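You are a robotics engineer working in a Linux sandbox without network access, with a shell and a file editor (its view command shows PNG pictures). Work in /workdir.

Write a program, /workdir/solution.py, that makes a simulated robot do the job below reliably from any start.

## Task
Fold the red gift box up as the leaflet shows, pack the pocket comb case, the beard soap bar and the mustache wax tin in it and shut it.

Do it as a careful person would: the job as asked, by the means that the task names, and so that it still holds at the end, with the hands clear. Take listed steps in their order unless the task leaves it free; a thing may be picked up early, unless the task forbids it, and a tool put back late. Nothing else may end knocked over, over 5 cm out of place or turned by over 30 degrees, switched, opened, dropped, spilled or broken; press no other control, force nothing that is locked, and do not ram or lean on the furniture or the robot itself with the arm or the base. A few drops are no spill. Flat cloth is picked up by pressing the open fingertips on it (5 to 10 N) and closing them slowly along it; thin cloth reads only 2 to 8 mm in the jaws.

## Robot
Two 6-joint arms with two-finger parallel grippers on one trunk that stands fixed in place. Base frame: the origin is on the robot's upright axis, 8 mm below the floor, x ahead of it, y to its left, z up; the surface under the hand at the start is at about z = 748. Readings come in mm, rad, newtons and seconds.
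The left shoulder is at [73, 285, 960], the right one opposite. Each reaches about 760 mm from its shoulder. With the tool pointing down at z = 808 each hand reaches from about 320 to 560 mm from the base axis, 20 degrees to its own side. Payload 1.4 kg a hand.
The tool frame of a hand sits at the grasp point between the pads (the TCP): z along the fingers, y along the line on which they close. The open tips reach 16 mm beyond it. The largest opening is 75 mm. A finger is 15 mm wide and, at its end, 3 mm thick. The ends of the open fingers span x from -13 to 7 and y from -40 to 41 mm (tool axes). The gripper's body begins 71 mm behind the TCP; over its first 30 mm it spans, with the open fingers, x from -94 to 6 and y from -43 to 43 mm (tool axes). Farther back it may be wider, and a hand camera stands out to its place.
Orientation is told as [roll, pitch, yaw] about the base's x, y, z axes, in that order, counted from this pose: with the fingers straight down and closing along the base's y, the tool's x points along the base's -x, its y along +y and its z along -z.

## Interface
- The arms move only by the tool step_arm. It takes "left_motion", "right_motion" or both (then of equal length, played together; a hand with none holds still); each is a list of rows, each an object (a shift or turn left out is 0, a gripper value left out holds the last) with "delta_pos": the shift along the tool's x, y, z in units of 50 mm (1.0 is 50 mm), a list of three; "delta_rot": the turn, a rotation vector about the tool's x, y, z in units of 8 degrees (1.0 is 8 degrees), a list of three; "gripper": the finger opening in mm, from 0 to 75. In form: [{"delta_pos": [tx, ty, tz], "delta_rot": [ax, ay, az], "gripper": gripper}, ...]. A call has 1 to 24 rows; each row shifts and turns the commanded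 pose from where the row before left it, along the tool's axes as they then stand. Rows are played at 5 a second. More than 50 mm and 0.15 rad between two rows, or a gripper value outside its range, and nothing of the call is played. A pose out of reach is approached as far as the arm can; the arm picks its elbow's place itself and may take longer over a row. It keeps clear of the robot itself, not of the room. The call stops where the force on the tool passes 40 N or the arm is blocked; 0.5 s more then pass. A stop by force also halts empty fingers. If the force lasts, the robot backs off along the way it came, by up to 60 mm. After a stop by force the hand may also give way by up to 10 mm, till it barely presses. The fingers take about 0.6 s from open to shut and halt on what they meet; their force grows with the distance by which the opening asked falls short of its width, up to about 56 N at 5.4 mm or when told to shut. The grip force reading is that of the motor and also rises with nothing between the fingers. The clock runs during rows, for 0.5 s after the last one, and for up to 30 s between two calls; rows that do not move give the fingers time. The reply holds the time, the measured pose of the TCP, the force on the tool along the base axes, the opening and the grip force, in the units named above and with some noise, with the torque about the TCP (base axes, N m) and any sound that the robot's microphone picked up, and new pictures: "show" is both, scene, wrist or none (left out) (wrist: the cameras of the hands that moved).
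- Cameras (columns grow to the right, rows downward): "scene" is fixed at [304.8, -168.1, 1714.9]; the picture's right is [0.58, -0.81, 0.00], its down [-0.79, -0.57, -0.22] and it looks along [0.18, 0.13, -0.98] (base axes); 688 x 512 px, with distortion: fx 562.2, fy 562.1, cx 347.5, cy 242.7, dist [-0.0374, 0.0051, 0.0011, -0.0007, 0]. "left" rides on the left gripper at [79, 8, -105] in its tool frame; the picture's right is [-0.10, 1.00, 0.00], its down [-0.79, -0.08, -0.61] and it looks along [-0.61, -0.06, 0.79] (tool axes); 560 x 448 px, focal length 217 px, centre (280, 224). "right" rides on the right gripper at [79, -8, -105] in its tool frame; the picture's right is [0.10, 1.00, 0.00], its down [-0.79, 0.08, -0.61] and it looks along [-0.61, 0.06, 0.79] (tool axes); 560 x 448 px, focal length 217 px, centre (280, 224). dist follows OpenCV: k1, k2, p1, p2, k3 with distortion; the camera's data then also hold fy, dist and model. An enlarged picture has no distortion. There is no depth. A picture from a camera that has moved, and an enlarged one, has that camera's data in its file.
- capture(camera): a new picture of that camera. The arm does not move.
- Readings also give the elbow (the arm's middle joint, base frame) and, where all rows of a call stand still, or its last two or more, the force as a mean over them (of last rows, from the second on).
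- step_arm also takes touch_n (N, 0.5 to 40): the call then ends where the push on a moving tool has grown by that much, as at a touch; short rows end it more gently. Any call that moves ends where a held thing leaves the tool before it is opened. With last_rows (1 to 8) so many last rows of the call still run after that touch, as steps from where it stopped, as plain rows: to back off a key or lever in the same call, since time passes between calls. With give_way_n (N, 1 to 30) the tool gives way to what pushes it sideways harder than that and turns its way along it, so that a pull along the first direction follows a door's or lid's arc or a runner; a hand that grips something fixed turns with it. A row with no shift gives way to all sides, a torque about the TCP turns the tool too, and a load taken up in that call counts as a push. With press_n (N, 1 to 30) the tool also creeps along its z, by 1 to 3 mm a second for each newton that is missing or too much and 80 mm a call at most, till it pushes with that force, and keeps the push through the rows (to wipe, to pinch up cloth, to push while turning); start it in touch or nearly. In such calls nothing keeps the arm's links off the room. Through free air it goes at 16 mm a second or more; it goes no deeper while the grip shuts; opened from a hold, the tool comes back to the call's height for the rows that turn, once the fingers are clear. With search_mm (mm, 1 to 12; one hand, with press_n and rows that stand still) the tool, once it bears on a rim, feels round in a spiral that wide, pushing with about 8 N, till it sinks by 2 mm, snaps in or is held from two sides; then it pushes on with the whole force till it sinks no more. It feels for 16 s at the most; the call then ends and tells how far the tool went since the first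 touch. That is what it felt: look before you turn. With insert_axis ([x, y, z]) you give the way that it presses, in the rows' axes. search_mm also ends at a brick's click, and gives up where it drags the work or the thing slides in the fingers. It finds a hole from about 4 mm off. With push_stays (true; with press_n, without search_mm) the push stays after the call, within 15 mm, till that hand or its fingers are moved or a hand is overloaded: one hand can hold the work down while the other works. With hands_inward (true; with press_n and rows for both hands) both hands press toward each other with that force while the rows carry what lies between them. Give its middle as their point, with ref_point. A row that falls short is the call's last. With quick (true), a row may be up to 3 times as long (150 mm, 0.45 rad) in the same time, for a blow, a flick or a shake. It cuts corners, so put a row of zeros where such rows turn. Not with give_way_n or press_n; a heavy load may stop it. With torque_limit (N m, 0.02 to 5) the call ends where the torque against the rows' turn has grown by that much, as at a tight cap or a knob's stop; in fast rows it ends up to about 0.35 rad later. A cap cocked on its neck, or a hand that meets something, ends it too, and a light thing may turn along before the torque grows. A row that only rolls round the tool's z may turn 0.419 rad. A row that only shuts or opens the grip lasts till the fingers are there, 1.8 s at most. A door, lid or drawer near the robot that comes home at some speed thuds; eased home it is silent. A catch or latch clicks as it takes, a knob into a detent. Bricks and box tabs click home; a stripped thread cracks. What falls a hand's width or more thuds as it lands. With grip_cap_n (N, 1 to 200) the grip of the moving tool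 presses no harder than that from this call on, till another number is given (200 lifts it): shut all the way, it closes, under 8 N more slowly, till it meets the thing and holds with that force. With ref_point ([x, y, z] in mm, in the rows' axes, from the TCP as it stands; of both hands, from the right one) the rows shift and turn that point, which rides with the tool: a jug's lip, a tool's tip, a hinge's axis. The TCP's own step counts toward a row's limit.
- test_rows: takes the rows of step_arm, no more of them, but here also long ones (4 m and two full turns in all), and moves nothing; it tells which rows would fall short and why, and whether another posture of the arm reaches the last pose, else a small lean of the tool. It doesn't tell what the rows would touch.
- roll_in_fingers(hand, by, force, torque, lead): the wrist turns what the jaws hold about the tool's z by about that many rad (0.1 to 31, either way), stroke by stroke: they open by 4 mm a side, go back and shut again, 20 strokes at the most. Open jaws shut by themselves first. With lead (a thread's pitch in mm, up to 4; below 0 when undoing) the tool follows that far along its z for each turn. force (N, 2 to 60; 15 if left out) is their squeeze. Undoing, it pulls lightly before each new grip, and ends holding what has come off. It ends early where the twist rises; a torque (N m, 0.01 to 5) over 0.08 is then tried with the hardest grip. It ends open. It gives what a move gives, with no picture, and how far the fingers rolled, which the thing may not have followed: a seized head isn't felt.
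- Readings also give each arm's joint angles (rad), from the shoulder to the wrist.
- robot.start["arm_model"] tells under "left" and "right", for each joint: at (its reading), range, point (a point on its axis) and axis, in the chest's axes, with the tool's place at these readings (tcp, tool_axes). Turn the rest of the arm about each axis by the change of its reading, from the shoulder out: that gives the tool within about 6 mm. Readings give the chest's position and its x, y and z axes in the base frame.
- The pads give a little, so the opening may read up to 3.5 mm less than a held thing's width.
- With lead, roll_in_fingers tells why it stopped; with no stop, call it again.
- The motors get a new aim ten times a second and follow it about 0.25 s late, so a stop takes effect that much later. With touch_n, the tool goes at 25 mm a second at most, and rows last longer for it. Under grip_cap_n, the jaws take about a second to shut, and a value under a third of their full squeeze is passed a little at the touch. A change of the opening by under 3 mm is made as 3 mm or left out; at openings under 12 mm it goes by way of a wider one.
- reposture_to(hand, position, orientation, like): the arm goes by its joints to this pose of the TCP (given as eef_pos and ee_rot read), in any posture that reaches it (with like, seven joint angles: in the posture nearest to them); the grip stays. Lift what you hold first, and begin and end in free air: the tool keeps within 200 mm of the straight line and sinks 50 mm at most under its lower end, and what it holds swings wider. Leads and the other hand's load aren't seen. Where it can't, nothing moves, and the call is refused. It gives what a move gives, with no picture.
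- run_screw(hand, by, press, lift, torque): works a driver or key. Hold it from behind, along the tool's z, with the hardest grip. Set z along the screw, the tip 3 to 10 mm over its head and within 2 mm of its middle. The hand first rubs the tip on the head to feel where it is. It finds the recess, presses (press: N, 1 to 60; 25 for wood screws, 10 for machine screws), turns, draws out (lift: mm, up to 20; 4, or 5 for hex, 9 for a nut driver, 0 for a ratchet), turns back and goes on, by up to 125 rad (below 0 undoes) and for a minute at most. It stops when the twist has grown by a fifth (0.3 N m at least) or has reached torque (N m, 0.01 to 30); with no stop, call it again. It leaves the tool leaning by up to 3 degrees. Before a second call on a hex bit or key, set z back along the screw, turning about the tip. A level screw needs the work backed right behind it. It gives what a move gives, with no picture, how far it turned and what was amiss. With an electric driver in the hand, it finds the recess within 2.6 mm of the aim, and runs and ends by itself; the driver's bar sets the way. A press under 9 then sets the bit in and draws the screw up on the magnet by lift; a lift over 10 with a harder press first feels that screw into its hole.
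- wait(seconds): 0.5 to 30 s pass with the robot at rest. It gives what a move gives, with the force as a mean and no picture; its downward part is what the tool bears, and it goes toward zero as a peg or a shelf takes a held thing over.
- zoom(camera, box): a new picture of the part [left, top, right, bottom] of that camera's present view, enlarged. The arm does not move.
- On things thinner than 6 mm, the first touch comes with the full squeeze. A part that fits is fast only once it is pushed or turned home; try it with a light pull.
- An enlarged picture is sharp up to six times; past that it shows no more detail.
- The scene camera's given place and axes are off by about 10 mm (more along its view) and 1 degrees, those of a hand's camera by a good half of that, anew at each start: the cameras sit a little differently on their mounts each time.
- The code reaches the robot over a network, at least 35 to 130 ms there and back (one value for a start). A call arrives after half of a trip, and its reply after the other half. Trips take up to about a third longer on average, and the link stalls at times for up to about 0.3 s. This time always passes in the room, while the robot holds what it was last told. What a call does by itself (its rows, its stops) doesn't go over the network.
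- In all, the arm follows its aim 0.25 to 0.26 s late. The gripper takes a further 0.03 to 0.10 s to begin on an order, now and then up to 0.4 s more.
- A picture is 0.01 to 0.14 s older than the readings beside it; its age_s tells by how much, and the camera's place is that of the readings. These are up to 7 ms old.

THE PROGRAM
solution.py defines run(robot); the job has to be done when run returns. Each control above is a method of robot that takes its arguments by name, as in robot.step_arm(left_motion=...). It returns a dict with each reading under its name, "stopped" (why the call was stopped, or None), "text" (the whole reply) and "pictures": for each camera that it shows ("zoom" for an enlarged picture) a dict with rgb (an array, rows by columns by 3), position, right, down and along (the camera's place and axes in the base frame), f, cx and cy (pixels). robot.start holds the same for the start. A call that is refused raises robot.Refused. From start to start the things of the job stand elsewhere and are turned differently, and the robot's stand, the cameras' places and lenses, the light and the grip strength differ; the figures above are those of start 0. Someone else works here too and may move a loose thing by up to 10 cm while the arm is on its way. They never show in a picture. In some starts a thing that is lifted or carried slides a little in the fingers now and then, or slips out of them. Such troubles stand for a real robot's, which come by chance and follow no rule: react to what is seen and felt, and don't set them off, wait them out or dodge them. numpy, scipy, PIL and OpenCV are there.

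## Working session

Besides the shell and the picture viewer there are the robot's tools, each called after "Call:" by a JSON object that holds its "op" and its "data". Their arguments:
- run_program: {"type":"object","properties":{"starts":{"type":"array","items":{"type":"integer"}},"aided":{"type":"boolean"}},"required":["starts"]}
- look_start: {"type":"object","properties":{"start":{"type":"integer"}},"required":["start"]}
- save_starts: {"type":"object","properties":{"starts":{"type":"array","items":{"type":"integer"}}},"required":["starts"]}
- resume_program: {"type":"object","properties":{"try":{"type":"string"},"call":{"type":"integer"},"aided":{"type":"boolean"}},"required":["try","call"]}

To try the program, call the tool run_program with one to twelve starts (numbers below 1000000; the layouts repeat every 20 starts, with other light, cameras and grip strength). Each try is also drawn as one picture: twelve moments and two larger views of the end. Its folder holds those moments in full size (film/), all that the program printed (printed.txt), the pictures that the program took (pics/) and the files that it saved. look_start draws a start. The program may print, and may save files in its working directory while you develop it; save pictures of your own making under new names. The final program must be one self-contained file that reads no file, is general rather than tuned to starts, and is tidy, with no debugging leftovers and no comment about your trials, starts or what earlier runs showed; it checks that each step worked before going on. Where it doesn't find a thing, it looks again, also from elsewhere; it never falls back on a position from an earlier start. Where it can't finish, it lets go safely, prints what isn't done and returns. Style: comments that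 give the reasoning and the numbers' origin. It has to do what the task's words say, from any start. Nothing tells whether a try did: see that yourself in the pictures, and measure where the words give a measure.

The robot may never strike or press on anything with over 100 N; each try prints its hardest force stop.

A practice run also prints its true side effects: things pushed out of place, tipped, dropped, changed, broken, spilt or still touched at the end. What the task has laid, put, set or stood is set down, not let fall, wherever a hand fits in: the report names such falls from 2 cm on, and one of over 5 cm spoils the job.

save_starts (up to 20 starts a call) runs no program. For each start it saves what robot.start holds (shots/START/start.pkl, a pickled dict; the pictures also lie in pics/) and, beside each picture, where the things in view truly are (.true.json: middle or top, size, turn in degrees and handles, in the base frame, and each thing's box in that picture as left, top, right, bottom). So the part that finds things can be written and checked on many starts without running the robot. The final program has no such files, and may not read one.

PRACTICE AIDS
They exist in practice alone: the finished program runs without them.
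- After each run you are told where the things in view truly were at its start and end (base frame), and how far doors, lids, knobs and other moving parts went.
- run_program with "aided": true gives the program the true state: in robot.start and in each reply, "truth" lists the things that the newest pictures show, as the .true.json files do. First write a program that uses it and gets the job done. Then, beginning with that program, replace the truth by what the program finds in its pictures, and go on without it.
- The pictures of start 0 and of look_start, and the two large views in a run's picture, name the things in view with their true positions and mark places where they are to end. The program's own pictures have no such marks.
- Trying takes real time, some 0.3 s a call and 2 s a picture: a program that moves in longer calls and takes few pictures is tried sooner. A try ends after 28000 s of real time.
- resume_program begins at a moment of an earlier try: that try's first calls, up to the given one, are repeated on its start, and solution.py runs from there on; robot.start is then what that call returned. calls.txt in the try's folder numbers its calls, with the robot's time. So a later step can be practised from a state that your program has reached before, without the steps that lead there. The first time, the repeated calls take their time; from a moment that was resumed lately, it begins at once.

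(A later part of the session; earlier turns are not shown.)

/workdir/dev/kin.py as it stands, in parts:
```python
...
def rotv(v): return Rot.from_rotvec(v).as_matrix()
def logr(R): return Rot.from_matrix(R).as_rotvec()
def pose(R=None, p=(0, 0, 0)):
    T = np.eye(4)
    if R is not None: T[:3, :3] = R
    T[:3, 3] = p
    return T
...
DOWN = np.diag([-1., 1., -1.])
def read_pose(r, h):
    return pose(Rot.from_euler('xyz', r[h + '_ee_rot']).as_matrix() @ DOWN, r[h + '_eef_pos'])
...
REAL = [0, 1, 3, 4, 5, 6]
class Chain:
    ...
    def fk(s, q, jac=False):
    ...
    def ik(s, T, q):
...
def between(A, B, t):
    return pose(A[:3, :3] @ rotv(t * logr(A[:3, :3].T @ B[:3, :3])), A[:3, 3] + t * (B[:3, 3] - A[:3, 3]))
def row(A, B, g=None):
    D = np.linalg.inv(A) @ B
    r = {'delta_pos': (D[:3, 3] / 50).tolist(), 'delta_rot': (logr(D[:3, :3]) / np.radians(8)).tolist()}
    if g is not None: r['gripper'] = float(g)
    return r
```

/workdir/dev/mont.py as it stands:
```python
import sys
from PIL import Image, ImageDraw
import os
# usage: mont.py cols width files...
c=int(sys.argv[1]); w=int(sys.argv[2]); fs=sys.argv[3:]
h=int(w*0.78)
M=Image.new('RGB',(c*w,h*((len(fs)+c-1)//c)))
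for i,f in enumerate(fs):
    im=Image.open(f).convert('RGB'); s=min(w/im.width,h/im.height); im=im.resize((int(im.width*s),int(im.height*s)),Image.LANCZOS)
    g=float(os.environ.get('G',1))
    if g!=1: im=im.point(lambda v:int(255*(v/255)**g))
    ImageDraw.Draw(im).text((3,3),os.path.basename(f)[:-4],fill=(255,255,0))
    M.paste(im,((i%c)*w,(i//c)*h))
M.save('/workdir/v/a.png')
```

View /workdir/v/rect.png

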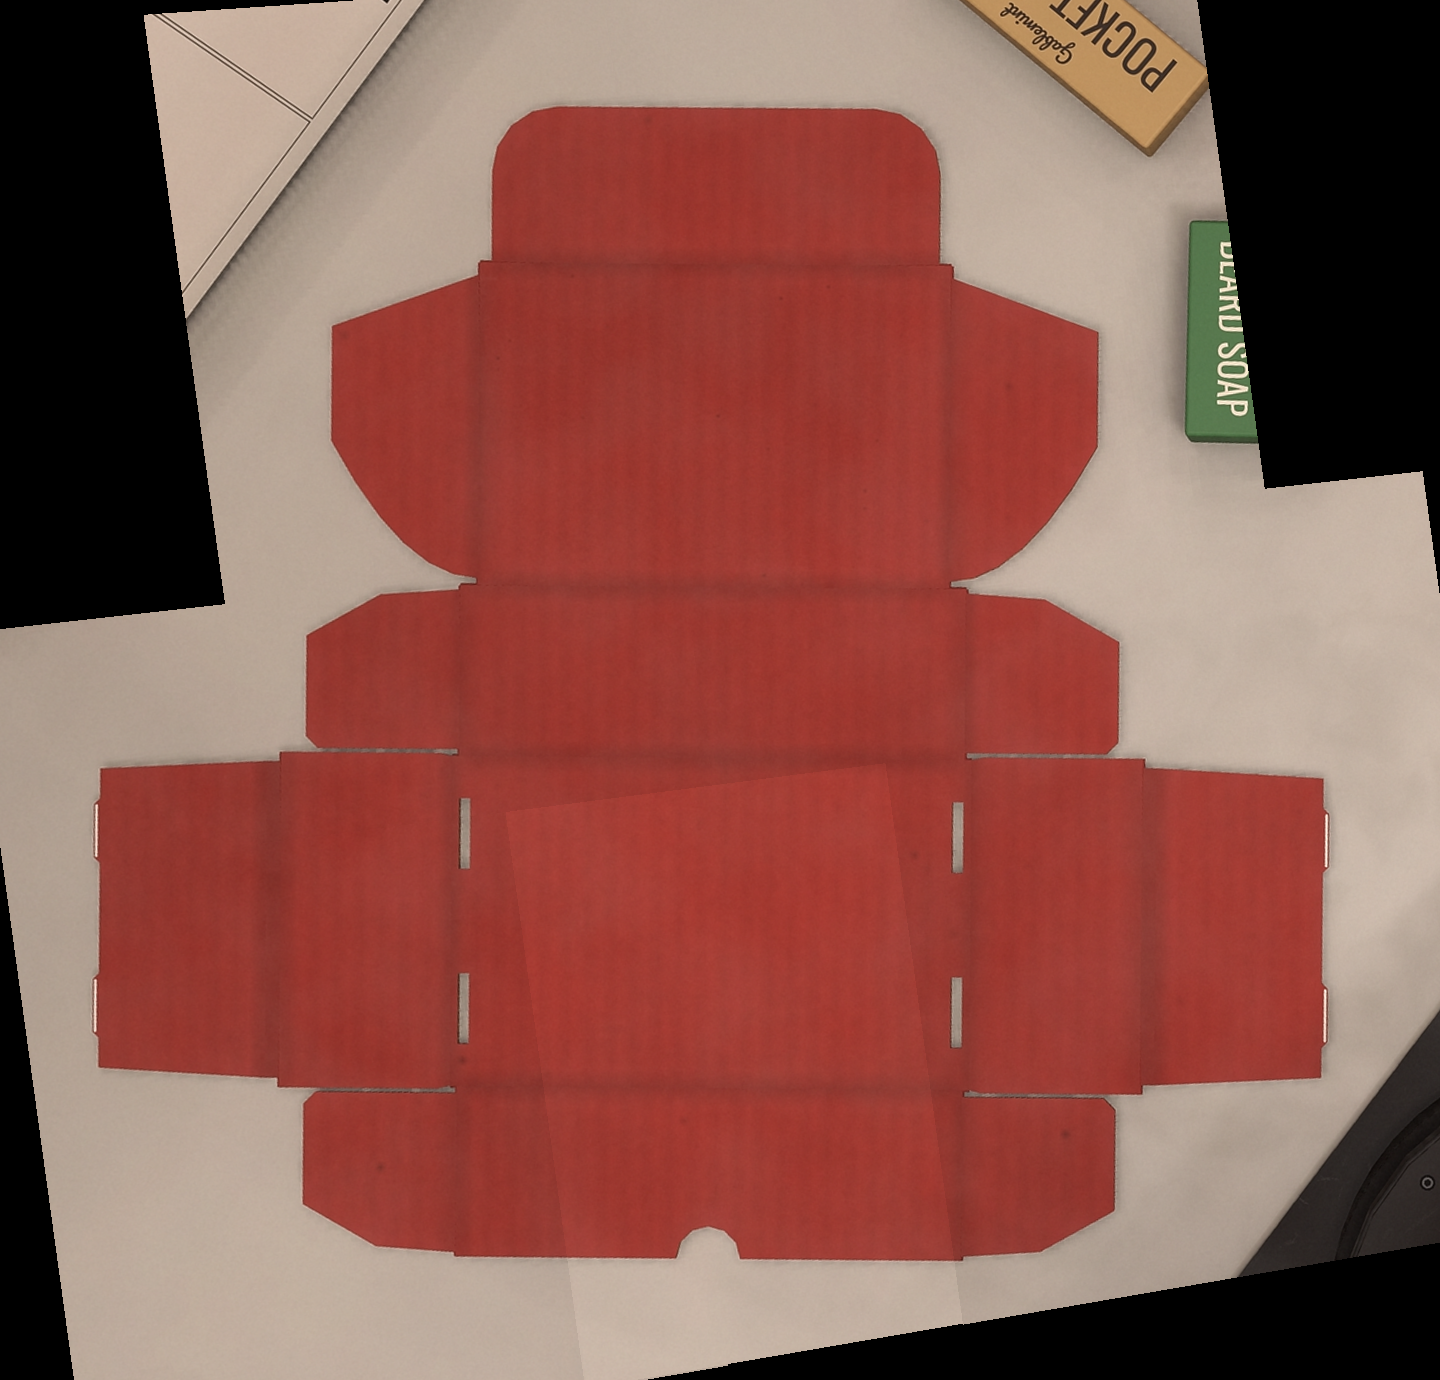

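```bash
cd /workdir/dev && cat > e2.py <<'E'
import pickle, time, os
LOG=[]
def run(robot):
    r=robot.start
    LOG.append((None,r))
    ch={h:Chain(r['arm_model'][h],r['chest position']) for h in ('left','right')}
    cmd={h:read_pose(r,h) for h in ch}
    def go(show='none',g=None,**tg):
        n=1
        for h,T in tg.items():
            n=max(n,int(np.ceil(np.linalg.norm(T[:3,3]-cmd[h][:3,3])/35)),int(np.ceil(np.linalg.norm(logr(T[:3,:3].T@cmd[h][:3,:3]))/0.14)))
        kw={h+'_motion':[row(between(cmd[h],T,i/n),between(cmd[h],T,(i+1)/n),g) for i in range(n)]+[{}]*2 for h,T in tg.items()}
        r=robot.step_arm(show=show,**kw)
        for h,T in tg.items(): cmd[h]=T
        if r['stopped']: print(r['stopped'])
        LOG.append((dict(cmd),r))
        return r
    home=dict(left=pose(DOWN,[250,450,980]),right=pose(DOWN,[250,-450,980]))
    go(show='scene',**home)
    c=np.array([t for t in r['truth'] if t['name']=='red gift box'][0]['centre'])
    rng=np.random.default_rng(0)
    for h,s in (('left',1),('right',-1)):
        k=0
        while k<26:
            R=rotv(np.r_[rng.uniform(-.7,.7,2),0])@rotv([0,0,-s*0.8+rng.uniform(-1.3,1.3)])@DOWN
            T=pose(R,c+[rng.uniform(-40,140),rng.uniform(-80,80)+s*30,rng.uniform(70,150)])
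            q,e=ch[h].ik(T,ch[h].q0)
            if e>.1 or (np.abs(q-ch[h].lim.T)<.1).any(): continue
            go(show='wrist',g=[75,0][k%2],**{h:T}); k+=1
        go(**{h:home[h]})
    pickle.dump(LOG,open('log.pkl','wb'))
E
cat kin.py e2.py > ../solution.py
```

```text
(no output)
```

Call:
{"op": "run_program", "data": {"starts": [2,4], "aided": true}}

```text
start 2: the program ran to its end; ended at 166 s after 55 calls; force stops 0; side effects: none; picture: runs/005_start2/film.png
truly, at the start (base frame, mm): red gift box middle [294.0, -11.0, 740.0], turned -96.0 degrees; pocket comb case middle [451.0, -274.0, 747.0], turned 103.0 degrees; red gift box inside top [298.0, -12.0, 741.0], turned -96.0 degrees; beard soap bar middle [376.0, -442.0, 749.0], turned -41.0 degrees; mustache wax tin middle [416.0, 338.0, 748.0], turned 178.0 degrees; red gift box front wall middle [210.0, -2.0, 740.0], turned to 0.0 degrees (shut 90.0, open 0.0); red gift box left outer wall middle [306.0, 106.0, 740.0], turned to -0.0 degrees (shut 90.0, open 0.0); red gift box left front ear middle [223.0, 107.0, 740.0], turned to -0.0 degrees (shut 90.0, open 0.0); red gift box left wall top middle [310.0, 137.0, 740.0], turned to 0.0 degrees (shut 90.0, open 0.0); red gift box right wall top middle [279.0, -159.0, 740.0], turned to 0.0 degrees (shut 90.0, open 0.0); red gift box right inner wall middle [276.0, -190.0, 740.0], turned to 0.0 degrees (shut 90.0, open 0.0); red gift box back wall middle [379.0, -20.0, 740.0], turned to -0.0 degrees (shut 90.0, open 0.0); red gift box right outer wall middle [282.0, -128.0, 740.0], turned to -0.0 degrees (shut 90.0, open 0.0); red gift box left back ear middle [389.0, 90.0, 740.0], turned to 0.0 degrees (shut 90.0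, open 0.0); red gift box left inner wall middle [313.0, 167.0, 740.0], turned to 0.0 degrees (shut 90.0, open 0.0); red gift box right back ear middle [366.0, -130.0, 740.0], turned to 0.0 degrees (shut 90.0, open 0.0)
truly, at the end (base frame, mm): red gift box middle [294.0, -11.0, 740.0], turned -96.0 degrees; pocket comb case middle [451.0, -274.0, 747.0], turned 103.0 degrees; red gift box inside top [298.0, -12.0, 741.0], turned -96.0 degrees; beard soap bar middle [376.0, -442.0, 749.0], turned -41.0 degrees; mustache wax tin middle [416.0, 338.0, 748.0], turned 178.0 degrees; red gift box right inner wall middle [276.0, -190.0, 740.0], turned to 0.0 degrees (shut 90.0, open 0.0); red gift box right wall top middle [279.0, -159.0, 740.0], turned to 0.0 degrees (shut 90.0, open 0.0); red gift box left inner wall middle [313.0, 167.0, 740.0], turned to 0.0 degrees (shut 90.0, open 0.0); red gift box right outer wall middle [282.0, -128.0, 740.0], turned to -0.0 degrees (shut 90.0, open 0.0); red gift box left wall top middle [310.0, 137.0, 740.0], turned to 0.0 degrees (shut 90.0, open 0.0); red gift box right front ear middle [200.0, -113.0, 740.0], turned to -0.0 degrees (shut 90.0, open 0.0); red gift box right back ear middle [366.0, -130.0, 740.0], turned to 0.0 degrees (shut 90.0, open 0.0); red gift box left front ear middle [223.0, 107.0, 740.0], turned to -0.0 degrees (shut 90.0, open 0.0); red gift box left outer wall middle [306.0, 106.0, 740.0], turned to -0.0 degrees (shut 90.0, open 0.0); red gift box right lid wing middle [453.0, -130.0, 740.0], turned to 0.0 degrees (shut 90.0, open 0.0)
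truly, parts that move: red gift box front wall turns from 90 (shut) to 0 (open) degrees: 0 at the start, 0 to 0 on the way, 0 at the end; red gift box left outer wall turns from 90 (shut) to 0 (open) degrees: -0 at the start, -0 to -0 on the way, -0 at the end; red gift box left front ear turns from 90 (shut) to 0 (open) degrees: -0 at the start, -0 to -0 on the way, -0 at the end; red gift box left wall top turns from 90 (shut) to 0 (open) degrees: 0 at the start, 0 to 0 on the way, 0 at the end; red gift box right wall top turns from 90 (shut) to 0 (open) degrees: 0 at the start, 0 to 0 on the way, 0 at the end; red gift box right inner wall turns from 90 (shut) to 0 (open) degrees: 0 at the start, 0 to 0 on the way, 0 at the end; red gift box back wall turns from 90 (shut) to 0 (open) degrees: -0 at the start, -0 to -0 on the way, -0 at the end; red gift box right outer wall turns from 90 (shut) to 0 (open) degrees: -0 at the start, -0 to -0 on the way, -0 at the end

start 4: the program ran to its end; ended at 159 s after 55 calls; force stops 0; side effects: none; picture: runs/005_start4/film.png
truly, at the start (base frame, mm): red gift box middle [353.0, -10.0, 733.0], turned -66.0 degrees; pocket comb case middle [558.0, -299.0, 740.0], turned 145.0 degrees; red gift box inside top [357.0, -9.0, 734.0], turned -66.0 degrees; beard soap bar middle [425.0, -281.0, 742.0], turned 122.0 degrees; mustache wax tin middle [389.0, 324.0, 741.0], turned -144.0 degrees; red gift box right front ear middle [323.0, -145.0, 733.0], turned to -0.0 degrees (shut 90.0, open 0.0); red gift box right inner wall middle [427.0, -174.0, 733.0], turned to 0.0 degrees (shut 90.0, open 0.0); red gift box right wall top middle [415.0, -146.0, 733.0], turned to 0.0 degrees (shut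 90.0, open 0.0); red gift box left wall top middle [292.0, 125.0, 733.0], turned to 0.0 degrees (shut 90.0, open 0.0); red gift box left outer wall middle [305.0, 97.0, 733.0], turned to -0.0 degrees (shut 90.0, open 0.0); red gift box right outer wall middle [402.0, -117.0, 733.0], turned to -0.0 degrees (shut 90.0, open 0.0); red gift box left front ear middle [232.0, 56.0, 733.0], turned to -0.0 degrees (shut 90.0, open 0.0); red gift box left inner wall middle [279.0, 153.0, 733.0], turned to 0.0 degrees (shut 90.0, open 0.0); red gift box left back ear middle [384.0, 125.0, 733.0], turned to 0.0 degrees (shut 90.0, open 0.0); red gift box front wall middle [276.0, -45.0, 733.0], turned to 0.0 degrees (shut 90.0, open 0.0); red gift box right back ear middle [475.0, -77.0, 733.0], turned to 0.0 degrees (shut 90.0, open 0.0)
truly, at the end (base frame, mm): red gift box middle [354.0, -11.0, 733.0], turned -66.0 degrees; pocket comb case middle [558.0, -299.0, 740.0], turned 145.0 degrees; red gift box inside top [357.0, -9.0, 734.0], turned -66.0 degrees; beard soap bar middle [425.0, -281.0, 742.0], turned 122.0 degrees; mustache wax tin middle [389.0, 324.0, 741.0], turned -144.0 degrees; red gift box left inner wall middle [280.0, 153.0, 733.0], turned to -0.0 degrees (shut 90.0, open 0.0); red gift box left lid wing middle [467.0, 152.0, 733.0], turned to 0.0 degrees (shut 90.0, open 0.0); red gift box left back ear middle [384.0, 124.0, 733.0], turned to 0.0 degrees (shut 90.0, open 0.0); red gift box left wall top middle [292.0, 125.0, 733.0], turned to -0.0 degrees (shut 90.0, open 0.0); red gift box left outer wall middle [305.0, 96.0, 733.0], turned to 0.0 degrees (shut 90.0, open 0.0); red gift box left front ear middle [232.0, 55.0, 733.0], turned to 0.0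 degrees (shut 90.0, open 0.0); red gift box lid middle [507.0, 59.0, 733.0], turned to 0.0 degrees (shut 90.0, open 0.0); red gift box tuck flap middle [581.0, 92.0, 733.0], turned to -0.0 degrees (shut 90.0, open 0.0); red gift box back wall middle [431.0, 24.0, 733.0], turned to -0.0 degrees (shut 90.0, open 0.0); red gift box right front ear middle [323.0, -146.0, 733.0], turned to 0.0 degrees (shut 90.0, open 0.0); red gift box right inner wall middle [428.0, -175.0, 733.0], turned to 0.0 degrees (shut 90.0, open 0.0)
truly, parts that move: red gift box right front ear turns from 90 (shut) to 0 (open) degrees: -0 at the start, -0 to -0 on the way, 0 at the end; red gift box right inner wall turns from 90 (shut) to 0 (open) degrees: 0 at the start, 0 to 0 on the way, 0 at the end; red gift box right wall top turns from 90 (shut) to 0 (open) degrees: 0 at the start, 0 to 0 on the way, 0 at the end; red gift box left wall top turns from 90 (shut) to 0 (open) degrees: 0 at the start, 0 to 0 on the way, -0 at the end; red gift box left outer wall turns from 90 (shut) to 0 (open) degrees: -0 at the start, -0 to -0 on the way, 0 at the end; red gift box right outer wall turns from 90 (shut) to 0 (open) degrees: -0 at the start, -0 to -0 on the way, -0 at the end; red gift box left front ear turns from 90 (shut) to 0 (open) degrees: -0 at the start, -0 to -0 on the way, 0 at the end; red gift box left inner wall turns from 90 (shut) to 0 (open) degrees: 0 at the start, 0 to 0 on the way, -0 at the end
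```

```bash
cd /workdir/dev && cat > cal1.py <<'E'
import pickle,sys,cv2
from kin import *
from scipy.optimize import least_squares
from scipy.ndimage import map_coordinates
np.set_printoptions(suppress=True,precision=2,linewidth=200)
HALF=[(10.8,-113.3),(86,-113.3),(86,-112),(112.5,-110),(137.3,-96),(137.3,-62),(133.5,-58),(133.5,-56.5),(146.4,-56.5),(146.4,-53.7),(206.8,-50.5),(206.8,-40),(208,-39),(208,-20),(206.8,-19),(206.8,19),(208,20),(208,39),(206.8,40),(206.8,50.5),(146.4,53.7),(146.4,56.5),(133.5,56.5),(133.5,58),(137.3,62),(137.3,96),(112.5,110),(86,112),(86.5,117),(95,121),(103.5,127),(113,137),(121,149),(129.6,162.5),(129.6,201),(80,218.5),(80,223.7),(75.8,223.7),(75.8,254),(74,262),(69,269.5),(62,274),(54,275.7)]
OUT=np.array(HALF+[(-u,v) for u,v in HALF[::-1]])
def samples(step=4):
    P=[];N=[];I=[]
    for i,(a,b) in enumerate(zip(OUT[:-1],OUT[1:])):
        L=np.linalg.norm(b-a)
        if L<8 or abs(a[0])==208: continue
        d=(b-a)/L
        for t in np.linspace(2,L-2,max(2,int(L/step))):
            P.append(np.r_[a+d*t,0]);N.append([d[1],-d[0],0]);I.append(i)
    return np.array(P),np.array(N),np.array(I)
SP,SN,SI=samples()
def campose(p):
    u,_,vt=np.linalg.svd(np.c_[p['right'],p['down'],p['along']]); return pose(u@vt,p['position'])
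def proj(p,C,X):
    d=(X-C[:3,3])@C[:3,:3]; z=np.maximum(d[:,2],1)
    return np.c_[p['cx']-.5+p['f']*d[:,0]/z,p['cy']-.5+p['f']*d[:,1]/z]
def app(T,X): return X@T[:3,:3].T+T[:3,3]
def find(im,uv,n,rng):
    s=np.arange(-rng-3,rng+3.01,.5)
    X=(uv[:,None]+n[:,None]*s[None,:,None]).astype('f')
    V=cv2.remap(im,X[...,0],X[...,1],cv2.INTER_LINEAR)
    a=V[:,:-10];b=V[:,10:]
    ok=(a[...,0]>1.7*a[...,1])&(a[...,0]>35)&(b[...,0]<1.35*b[...,1])&(b[...,1]>0.8*a[...,0])
    G=V[...,1]; g=(G[:,6:-4]-G[:,4:-6])
    sc=g*ok/(1+(s[5:-5]/rng)**2)
    k=sc.argmax(1); good=sc.max(1)>4
    i=np.arange(len(k))[:,None]; w=G[i,k[:,None]+np.arange(11)]
    d=np.maximum(np.diff(w,axis=1),0)**2
    off=s[k]+ (d*(np.arange(10)*.5+.25)).sum(1)/(d.sum(1)+1e-6)
    return off,good
def fit(p,B,C):
    im=cv2.GaussianBlur(p['rgb'].astype('f'),(0,0),.7)
    for rng in (30,25,15,8,4,3):
        cb=app(np.linalg.inv(B),C[None,:3,3])[0]
        S=SP.copy(); S[:,2]=np.where(((cb-SP)*SN).sum(1)>0,0,1.6)
        X=app(B,S);uv=proj(p,C,X);n=proj(p,C,app(B,S+SN))-uv;t=proj(p,C,app(B,S+np.cross([0,0,1],SN)))-uv
        t/=np.linalg.norm(t,axis=1)[:,None]+1e-9;n-=t*(n*t).sum(1)[:,None];n/=np.linalg.norm(n,axis=1)[:,None]+1e-9
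        off,g=find(im,uv,n,rng); m=(uv+n*off[:,None])[g]
        mk=lambda x:pose(rotv(x[3:]/100)@C[:3,:3],C[:3,3]+x[:3])
        f=lambda x:np.r_[((proj(p,mk(x),X[g])-m)*n[g]).sum(1),x*.01*rng]
        r=least_squares(f,np.zeros(6),loss='cauchy',f_scale=rng/6);C=mk(r.x)
    return C,g.sum(),np.median(np.abs(r.fun[:-6])),(S[g],m,n[g],SI[g],r.fun[:-6])
if __name__=='__main__':
    M,TB=pickle.load(open('truthgeo.pkl','rb'))
    for st in (2,4):
        L=pickle.load(open(f'../runs/005_start{st}/log.pkl','rb'))
        z=[t for t in L[0][1]['truth'] if t['name']=='red gift box'][0]['foot_top_z'][0]
        B=pose(rotv([0,0,TB[st][1]]),np.r_[TB[st][0],z]); D=[]
        for i,(c,r) in enumerate(L):
            for h in ('left','right'):
                if h not in r['pictures']: continue
                p=r['pictures'][h];C0=campose(p);C,n,e,obs=fit(p,B,C0)
                T0=read_pose(r,h);T=C@np.linalg.inv(C0)@T0
                D.append((h,r[h+'_joint angles'],T0,C0,C,n,e,obs,i))
                if i%4==0: print(st,h[0],i,n,'%.2f'%e,T[:3,3]-T0[:3,3],np.degrees(logr(T0[:3,:3].T@T[:3,:3])),np.degrees(logr(T[:3,:3]@T0[:3,:3].T)))
        pickle.dump((B,D,L[0][1]['arm_model']),open(f'cal{st}.pkl','wb'))
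E
python3 cal1.py; G=0.8 python3 mont.py 3 560 ../runs/005_start4/pics/0{02,03,04,31,32,33}*.png
```

```text
2 l 0 271 0.07 [  0.15  -7.61 -10.21] [ 2.29  0.81 -1.9 ] [-2.3   0.81  1.88]
2 r 0 262 0.12 [-3.54 -9.67  3.79] [ 1.08  3.77 -0.87] [-1.09  3.76  0.92]
2 l 4 140 0.07 [-12.49  -4.04 -10.78] [ 0.44 -1.74 -1.38] [-1.5   1.48  0.83]
2 l 8 121 0.07 [ 1.91 -9.82 -3.36] [ 2.69 -0.87 -0.58] [-2.1   0.05  1.97]
2 l 12 154 0.10 [-2.95 -9.75  0.6 ] [ 2.22 -0.87 -0.73] [-2.04  0.93  1.1 ]
2 l 16 147 0.10 [ -4.41  -0.24 -20.17] [ 2.68  0.2  -2.64] [-2.52  0.02  2.8 ]
2 l 20 216 0.08 [  2.26  -5.29 -11.6 ] [ 2.16  1.39 -1.87] [-2.27  0.21  2.23]
2 l 24 194 0.07 [  0.58  -4.63 -13.84] [ 2.28  0.86 -2.35] [-2.56  0.88  2.03]
2 r 32 189 0.08 [ -3.97 -10.81  -3.48] [ 1.91  3.8  -0.72] [-2.04  3.56  1.32]
2 r 36 183 0.10 [  6.99 -15.3    7.2 ] [-2.33  3.15 -2.8 ] [-2.97  3.78  0.35]
2 r 40 132 0.08 [  3.66 -13.16   5.54] [-0.23  3.23  1.21] [-1.38  3.02  0.97]
2 r 44 128 0.08 [ -0.55 -10.83   1.52] [-3.28  1.44  1.85] [-1.32  3.57  1.3 ]
2 r 48 204 0.12 [  4.95 -11.47  11.2 ] [-1.47  3.62 -0.09] [-1.18  3.6   0.97]
2 r 52 212 0.10 [  5.54 -17.15   8.16] [-0.61  4.01 -0.9 ] [-2.46  3.28  0.67]
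4 l 0 308 0.07 [ 12.66   8.6  -14.14] [-3.3   0.23 -2.08] [3.31 0.24 2.07]
4 r 0 244 0.08 [ 2.94  0.71 -0.94] [ 0.64 -0.01  1.06] [-0.63  0.   -1.07]
4 l 4 192 0.07 [ -0.62   3.14 -15.34] [ 2.1   2.87 -2.07] [3.24 1.25 2.19]
4 l 8 80 0.06 [11.37 15.6  -2.57] [-1.51 -1.98  0.22] [ 2.26 -0.33  1.02]
4 l 12 30 0.05 [ 16.64  11.56 -12.28] [-0.99 -1.36  1.25] [0.65 1.52 1.28]
4 l 16 63 0.04 [ 15.31  -3.44 -11.25] [-0.34  1.87  1.87] [2.23 0.49 1.37]
4 l 20 0 nan [ 0. -0. -0.] [-0.  0.  0.] [0. 0. 0.]
4 l 24 49 0.15 [20.27 -0.19 -8.67] [0.29 1.39 0.91] [0.75 1.14 0.99]
4 r 32 219 0.08 [-1.46  1.72 -0.65] [0.81 0.52 0.55] [-0.51  0.24 -0.95]
4 r 36 137 0.11 [ 1.28 -0.04 -1.65] [1.29 0.22 0.82] [-1.15  0.77 -0.68]
4 r 40 254 0.07 [-3.11  2.24 -1.49] [0.38 0.79 0.92] [-0.79 -0.32 -0.95]
4 r 44 190 0.08 [-1.45  0.94 -0.56] [1.1  0.85 0.83] [-1.12  0.3  -1.13]
4 r 48 152 0.10 [ 3.24  1.72 -2.18] [ 1.04 -0.1   0.87] [-1.   -0.34 -0.85]
4 r 52 185 0.07 [ 2.19  2.22 -0.54] [1.03 0.1  0.8 ] [-0.98  0.03 -0.87]
numpy/_core/fromnumeric.py:3860: RuntimeWarning: Mean of empty slice.
  return _methods._mean(a, axis=axis, dtype=dtype,
numpy/_core/_methods.py:144: RuntimeWarning: invalid value encountered in scalar divide
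  ret = ret.dtype.type(ret / rcount)
Traceback (most recent call last):
  File "/workdir/dev/mont.py", line 9, in <module>
    im=Image.open(f).convert('RGB'); s=min(w/im.width,h/im.height); im=im.resize((int(im.width*s),int(im.height*s)),Image.LANCZOS)
       ~~~~~~~~~~^^^
FileNotFoundError: [Errno 2] No such file or directory: '../runs/005_start4/pics/004*.png'
```

View /workdir/v/a.png

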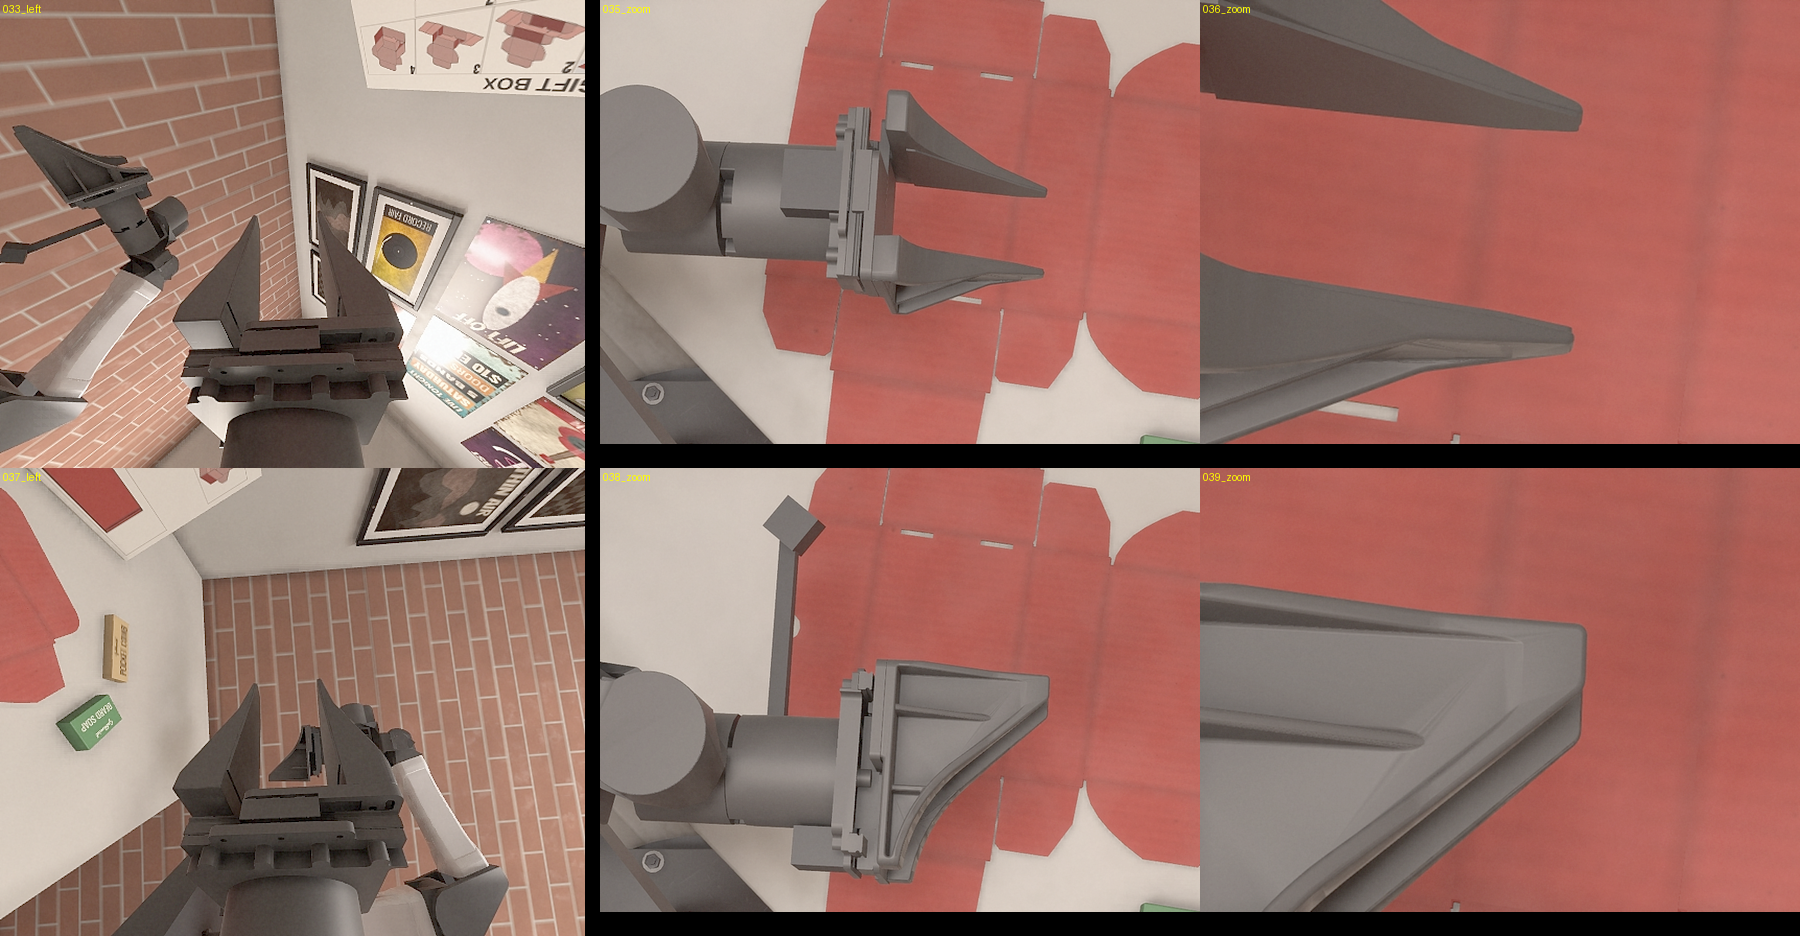

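```bash
cd /workdir/dev && cat > cal2.py <<'E'
from cal1 import *
import warnings; warnings.simplefilter('ignore')
def grav(ch,q):
    T,J,P=ch.fk(q,True); A=J[3:].T
    cs=[(1,(P[1]+P[2])/2,1.47),(2,(P[2]+P[3])/2,0.98),(3,(P[3]+P[4])/2,0.47),(4,(P[4]+P[5])/2,0.4),(5,app(T,np.array([[-40,0,-90.]]))[0],0.6)]
    tau=np.zeros(6)
    for k,c,m in cs:
        for j in range(k+1): tau[j]+=A[j]@np.cross(c-P[j],[0,0,-9.81e-3*m])
    return tau
if __name__=='__main__':
  for st in (2,4):
    B,D,am=pickle.load(open(f'cal{st}.pkl','rb'))
    for h in ('left','right'):
        ch=Chain(am[h]); d=[x for x in D if x[0]==h and x[5]>90]
        Q=[ch.ik(x[2],np.array(x[1])[REAL])[0] for x in d]; G=[grav(ch,q) for q in Q]
        Ms=[np.linalg.inv(x[2])@x[3] for x in d]; M0=Ms[0]
        def res(x,mode):
            out=[]
            for q,g,o,M in zip(Q,G,d,Ms):
                dq=x[:6].copy()
                if mode>0: dq+=x[12:18]*g
                if mode>1: dq+=x[18:24]*np.tanh(g/.05)
                if mode>2: dq+=x[24:30]*(q-ch.q0)
                T=ch.fk(q+np.radians(dq)); To=o[4]@np.linalg.inv(M@pose(rotv(np.radians(x[9:12])),x[6:9]))
                out.append(np.r_[T[:3,3]-To[:3,3],np.degrees(logr(T[:3,:3]@To[:3,:3].T))*3])
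            return np.array(out)
        for mode in range(4):
            r=least_squares(lambda x:np.r_[res(x,mode).ravel(),x*.1],np.zeros(30),loss='soft_l1')
            print(st,h,len(d),mode,'rms',res(r.x,mode).std(0),*([r.x[:6],r.x[6:12],'\n     ',r.x[12:18],r.x[18:24],r.x[24:]] if mode>1 else []))
E
python3 cal2.py
```

```text
2 left 27 0 rms [1.72 1.27 1.21 0.59 0.67 0.81]
2 left 27 1 rms [1.31 0.99 1.03 0.63 0.46 0.77]
2 left 27 2 rms [1.28 0.96 0.96 0.64 0.43 0.75] [-0.57 -0.97  1.   -2.22 -2.08  2.39] [-2.27 -1.39  9.34  0.05 -0.98  0.8 ] 
      [-0.    0.1   0.08  0.01  1.36  0.05] [ 0.   -0.97  1.    0.2  -0.12  1.35] [0. 0. 0. 0. 0. 0.]
2 left 27 3 rms [0.99 0.62 1.05 0.56 0.39 0.76] [-0.56  0.38  0.93 -2.62 -2.1   2.66] [-1.72 -0.99  8.79  0.06 -1.11  0.98] 
      [ 0.   -0.23  0.17 -0.09  1.4   0.02] [-0.    0.38  0.93  0.17 -0.08  1.36] [ 0.11  1.22 -0.89 -0.55  0.24  0.08]
2 right 27 0 rms [3.08 4.72 3.5  1.27 1.44 0.78]
2 right 27 1 rms [2.76 4.46 1.51 2.33 1.55 0.84]
2 right 27 2 rms [2.71 4.46 1.5  2.36 1.49 0.88] [-1.61  2.55 -3.    5.37  0.27 -1.11] [-2.86 -1.88 -5.89  0.14  1.46 -0.76] 
      [-0.   -0.23  0.4   0.02 -1.92  0.02] [-0.    2.55 -3.    0.06  0.23 -0.3 ] [0. 0. 0. 0. 0. 0.]
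2 right 27 3 rms [2.96 2.4  1.11 1.98 1.75 1.26] [-0.94  2.74 -4.09  4.39  0.08 -2.82] [ 0.59  1.63 -7.56  0.08  0.34  0.49] 
      [-0.   -0.33  1.09 -2.85 -1.64 -0.07] [ 0.    2.74 -4.09  0.22  0.4  -2.71] [-3.17  0.98  0.73 -1.27 -0.05  0.14]
4 left 9 0 rms [2.45 2.2  1.85 0.4  1.25 1.26]
4 left 9 1 rms [2.28 2.21 1.78 0.66 0.75 1.28]
4 left 9 2 rms [2.14 2.15 1.84 0.58 0.83 1.36] [-0.19  0.55 -1.53  1.66  2.09  1.37] [-0.75 -3.48 16.14 -0.23  0.   -0.42] 
      [ 0.    0.02  0.31  0.28 -1.45  0.04] [ 0.    0.55 -1.53  1.33  0.46  0.72] [0. 0. 0. 0. 0. 0.]
4 left 9 3 rms [1.15 1.32 0.75 0.54 0.8  1.4 ] [-0.39  2.3  -2.39  2.14  2.14  1.64] [-0.11 -2.32 15.65 -0.81 -0.2  -0.07] 
      [ -0.    -0.41   0.58   0.28 -13.41   0.11] [ 0.    2.3  -2.39  1.11  0.38  1.44] [-2.32  2.2   0.   -0.   -6.    0.22]
4 right 27 0 rms [1.43 1.13 0.75 0.56 0.54 0.62]
4 right 27 1 rms [1.07 1.09 0.73 0.5  0.34 0.59]
4 right 27 2 rms [1.08 1.09 0.71 0.49 0.33 0.59] [-0.11 -0.06  0.06 -0.03  0.52  1.65] [ 1.01  1.73  2.58  0.15  0.12 -0.98] 
      [-0.    0.03 -0.04  0.91 -0.18  0.14] [-0.   -0.06  0.06 -0.01  0.05  0.64] [0. 0. 0. 0. 0. 0.]
4 right 27 3 rms [0.78 0.84 0.73 0.49 0.29 0.69] [ 0.35  0.28 -0.42 -0.18  0.54  1.62] [ 0.88  3.17  1.41  0.04  0.05 -0.89] 
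      [-0.   -0.04  0.18  0.27 -0.99  0.15] [-0.    0.28 -0.42  0.06  0.18  0.11] [-0.96  0.33  0.12 -0.16 -0.25  0.05]
```

```bash
cd /workdir/dev && cat > cal3.py <<'E'
from cal2 import *
for st in (2,4):
    B,D,am=pickle.load(open(f'cal{st}.pkl','rb'))
    L=pickle.load(open(f'../runs/005_start{st}/log.pkl','rb'))
    for h in ('left','right'):
        ch=Chain(am[h]); d=[x for x in D if x[0]==h and x[5]>70 and x[6]<.15]
        p0=L[0][1]['pictures'][h]
        # lens
        def lens(l):
            tot=[]
            for o in d[:10]:
                S,m,n,_,e=o[7]; k=np.abs(e)<1; S,m,n=S[k],m[k],n[k]; X=app(B,S); C=o[4]
                def f(x):
                    Cc=pose(rotv(x[3:]/100)@C[:3,:3],C[:3,3]+x[:3]); dd=(X-Cc[:3,3])@Cc[:3,:3]; a=dd[:,:2]/dd[:,2:]
                    return ((a*(1+l[3]/100*(a*a).sum(1))[:,None]*(p0['f']+l[0])+[p0['cx']-.5+l[1],p0['cy']-.5+l[2]]-m)*n).sum(1)
                r0=f(np.zeros(6)); J=np.array([(f(np.eye(6)[i]*.01)-r0)/.01 for i in range(6)]).T
                tot.append(f(-np.linalg.lstsq(J,r0,rcond=None)[0]))
            return np.concatenate(tot)
        r=least_squares(lens,np.zeros(4)+.01,diff_step=1e-2); print('lens',p0['f'],r.x,r.fun.std(),lens(np.zeros(4)).std())
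        Q=[ch.ik(x[2],np.array(x[1])[REAL])[0] for x in d]; G=[grav(ch,q) for q in Q]
        Ms=[np.linalg.inv(x[2])@x[3] for x in d]; print(' mount',Ms[0][:3,3],np.std([M[:3,3] for M in Ms],0),'fk',np.std([ch.fk(np.array(x[1])[REAL])[:3,3]-x[2][:3,3] for x in d],0))
        def res(x,mode):
            out=[]
            for q,g,o,M in zip(Q,G,d,Ms):
                dq=x[:6].copy()
                if mode>0: dq+=x[12:18]*g
                if mode>1: dq+=x[18:24]*np.tanh(g/.05)*[0,0,0,1,1,1]
                T=pose(rotv(np.radians(x[27:30])),x[24:27])@ch.fk(q+np.radians(dq)); To=o[4]@np.linalg.inv(M@pose(rotv(np.radians(x[9:12])),x[6:9]))
                out.append(np.r_[T[:3,3]-To[:3,3],np.degrees(logr(T[:3,:3]@To[:3,:3].T))*3])
            return np.array(out)
        for mode in (0,2):
            r=least_squares(lambda x:np.r_[res(x,mode).ravel(),x*.1],np.zeros(30),loss='soft_l1')
            print(st,h,len(d),mode,'rms',res(r.x,mode).std(0),*([r.x[:6],r.x[6:12],'\n     ',r.x[12:18],r.x[18:24],r.x[24:]] if mode>1 else []))
E
python3 cal3.py
```

```text
lens 217.0 [-0.87 -0.03  0.02 -0.07] 0.1437211792787795 0.1498017117627396
 mount [  79.      8.69 -104.  ] [0.15 0.17 0.2 ] fk [0.23 0.24 0.3 ]
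2 left 27 0 rms [0.95 0.99 0.52 0.63 0.62 0.51]
2 left 27 2 rms [0.64 0.63 0.25 0.28 0.34 0.43] [-4.22  0.17  0.53 -1.38 -2.77  2.57] [-1.56 -1.51  9.52  0.03 -1.07  0.84] 
      [0.   0.08 0.03 0.41 1.82 0.03] [-0.   -0.    0.    0.12 -0.11  0.76] [ 2.35  3.16 -2.66 -0.22 -1.49 -3.63]
lens 217.0 [-1.13 -0.15  0.02 -0.08] 0.16290742001642364 0.17539499272867826
 mount [  79.61   -9.19 -104.56] [0.13 0.18 0.17] fk [0.2  0.29 0.3 ]
2 right 26 0 rms [2.96 1.25 0.47 0.53 0.61 0.83]
2 right 26 2 rms [2.69 1.13 0.33 0.38 0.28 0.68] [-6.68 -0.13  0.27  4.63 -0.42 -0.76] [ 0.   -2.76 -3.98 -0.19  0.38  0.09] 
      [-0.    0.07 -0.    0.79  0.3   0.09] [0.   0.   0.   0.01 0.22 1.28] [ 2.55 -0.62 -3.89  0.54 -1.06  6.75]
lens 217.0 [-0.97 -0.24 -0.11 -0.18] 0.14255566738834102 0.14813173394308773
 mount [  78.95    8.35 -104.43] [0.19 0.12 0.19] fk [0.2  0.28 0.31]
4 left 12 0 rms [1.81 1.81 1.74 0.8  1.17 0.98]
4 left 12 2 rms [1.79 1.79 1.51 0.48 0.75 0.78] [-6.82  2.74 -3.71  1.19  1.13  2.33] [-0.32 -1.2  14.61 -0.42  0.16 -0.19] 
      [ 0.    0.05  0.41  0.26  0.66 -0.03] [-0.    0.    0.    2.31  0.28  0.27] [ 4.92  7.29 -3.58 -0.36 -2.18 -7.36]
lens 217.0 [-0.71 -0.1   0.19 -0.09] 0.14435403721506693 0.15569371654076083
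 mount [  79.58   -8.86 -104.58] [0.13 0.15 0.15] fk [0.23 0.3  0.27]
4 right 27 0 rms [1.06 0.97 0.38 0.56 0.44 0.45]
4 right 27 2 rms [0.78 0.86 0.34 0.27 0.24 0.41] [-4.41  0.39  0.51 -0.31 -0.05  1.77] [ 0.32  1.97  2.15  0.04 -0.01 -0.85] 
      [0.   0.05 0.06 0.62 0.41 0.07] [0.   0.   0.   0.11 0.14 0.83] [ 1.82 -0.62 -1.36  0.19 -1.35  4.5 ]
```

```bash
cd /workdir/dev && cat > cal4.py <<'E'
from cal2 import *
nh=len(HALF)
rows=[];rhs=[]
for st in (2,4):
    B,D,am=pickle.load(open(f'cal{st}.pkl','rb'))
    p=dict(f=217,cx=280,cy=224)
    for o in D:
        if o[5]<90 or o[6]>.15: continue
        S,m,n,I,e=o[7]; k=np.abs(e)<1; S,m,n,I=S[k],m[k],n[k],I[k]; C=o[4]
        f=lambda x,S=S:((proj(p,pose(rotv(x[3:]/100)@C[:3,:3],C[:3,3]+x[:3]),app(B,S))-m)*n).sum(1)
        r0=f(np.zeros(6)); J=np.array([(f(np.eye(6)[i]*.01)-r0)/.01 for i in range(6)]).T
        a,b=OUT[I],OUT[I+1]; t=np.linalg.norm(S[:,:2]-a,axis=1)/np.linalg.norm(b-a,axis=1)
        K=np.zeros((len(S),2*nh+2))
        g=[(f(np.zeros(6),S+np.eye(3)[i]*.01)-r0)/.01 for i in range(3)]
        for j,w in ((I,1-t),(I+1,t)):
            jj=np.where(j<nh,j,2*nh-1-j); sg=np.where(j<nh,1,-1)
            K[np.arange(len(S)),2*jj]+=g[0]*w*sg; K[np.arange(len(S)),2*jj+1]+=g[1]*w
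        K[:,-1]=1; K[:,-2]=g[2]*(S[:,2]>0)
        Pj=np.eye(len(S))-J@np.linalg.pinv(J); rows.append(Pj@K); rhs.append(-Pj@r0)
A=np.vstack(rows); b=np.concatenate(rhs)
x=np.linalg.solve(A.T@A+.3*np.eye(A.shape[1]),A.T@b); print(b.std(),(A@x-b).std(),x[-2:])
print([tuple(np.round(v,1).tolist()) for v in np.array(HALF)+x[:-2].reshape(-1,2)])
E
python3 cal4.py;  G=0.8 python3 mont.py 4 480 ../shots/{2,4,5,6}/pics/000_left.png ../shots/{2,4,5,6}/pics/000_right.png
```

```text
0.15626140693698803 0.09817546324230605 [ 0.45 -0.38]
[(10.8, -113.4), (86.0, -113.3), (86.0, -111.9), (112.4, -110.1), (137.4, -96.0), (137.3, -62.0), (133.5, -58.0), (133.5, -56.5), (146.4, -56.6), (146.4, -53.6), (206.8, -50.5), (206.8, -40.0), (208.0, -39.0), (208.0, -20.0), (206.8, -19.0), (206.8, 19.0), (208.0, 20.0), (208.0, 39.0), (206.9, 40.0), (206.8, 50.9), (146.4, 53.9), (146.4, 56.9), (133.5, 57.0), (133.5, 58.0), (137.4, 62.0), (137.3, 96.4), (112.5, 110.4), (86.0, 112.2), (86.6, 116.8), (95.9, 120.9), (104.2, 127.1), (113.0, 136.6), (121.5, 148.5), (129.5, 162.1), (129.5, 201.0), (80.0, 218.6), (80.0, 223.7), (75.7, 223.7), (75.8, 253.5), (74.1, 261.9), (69.2, 269.2), (62.2, 273.9), (53.8, 275.6)]
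```

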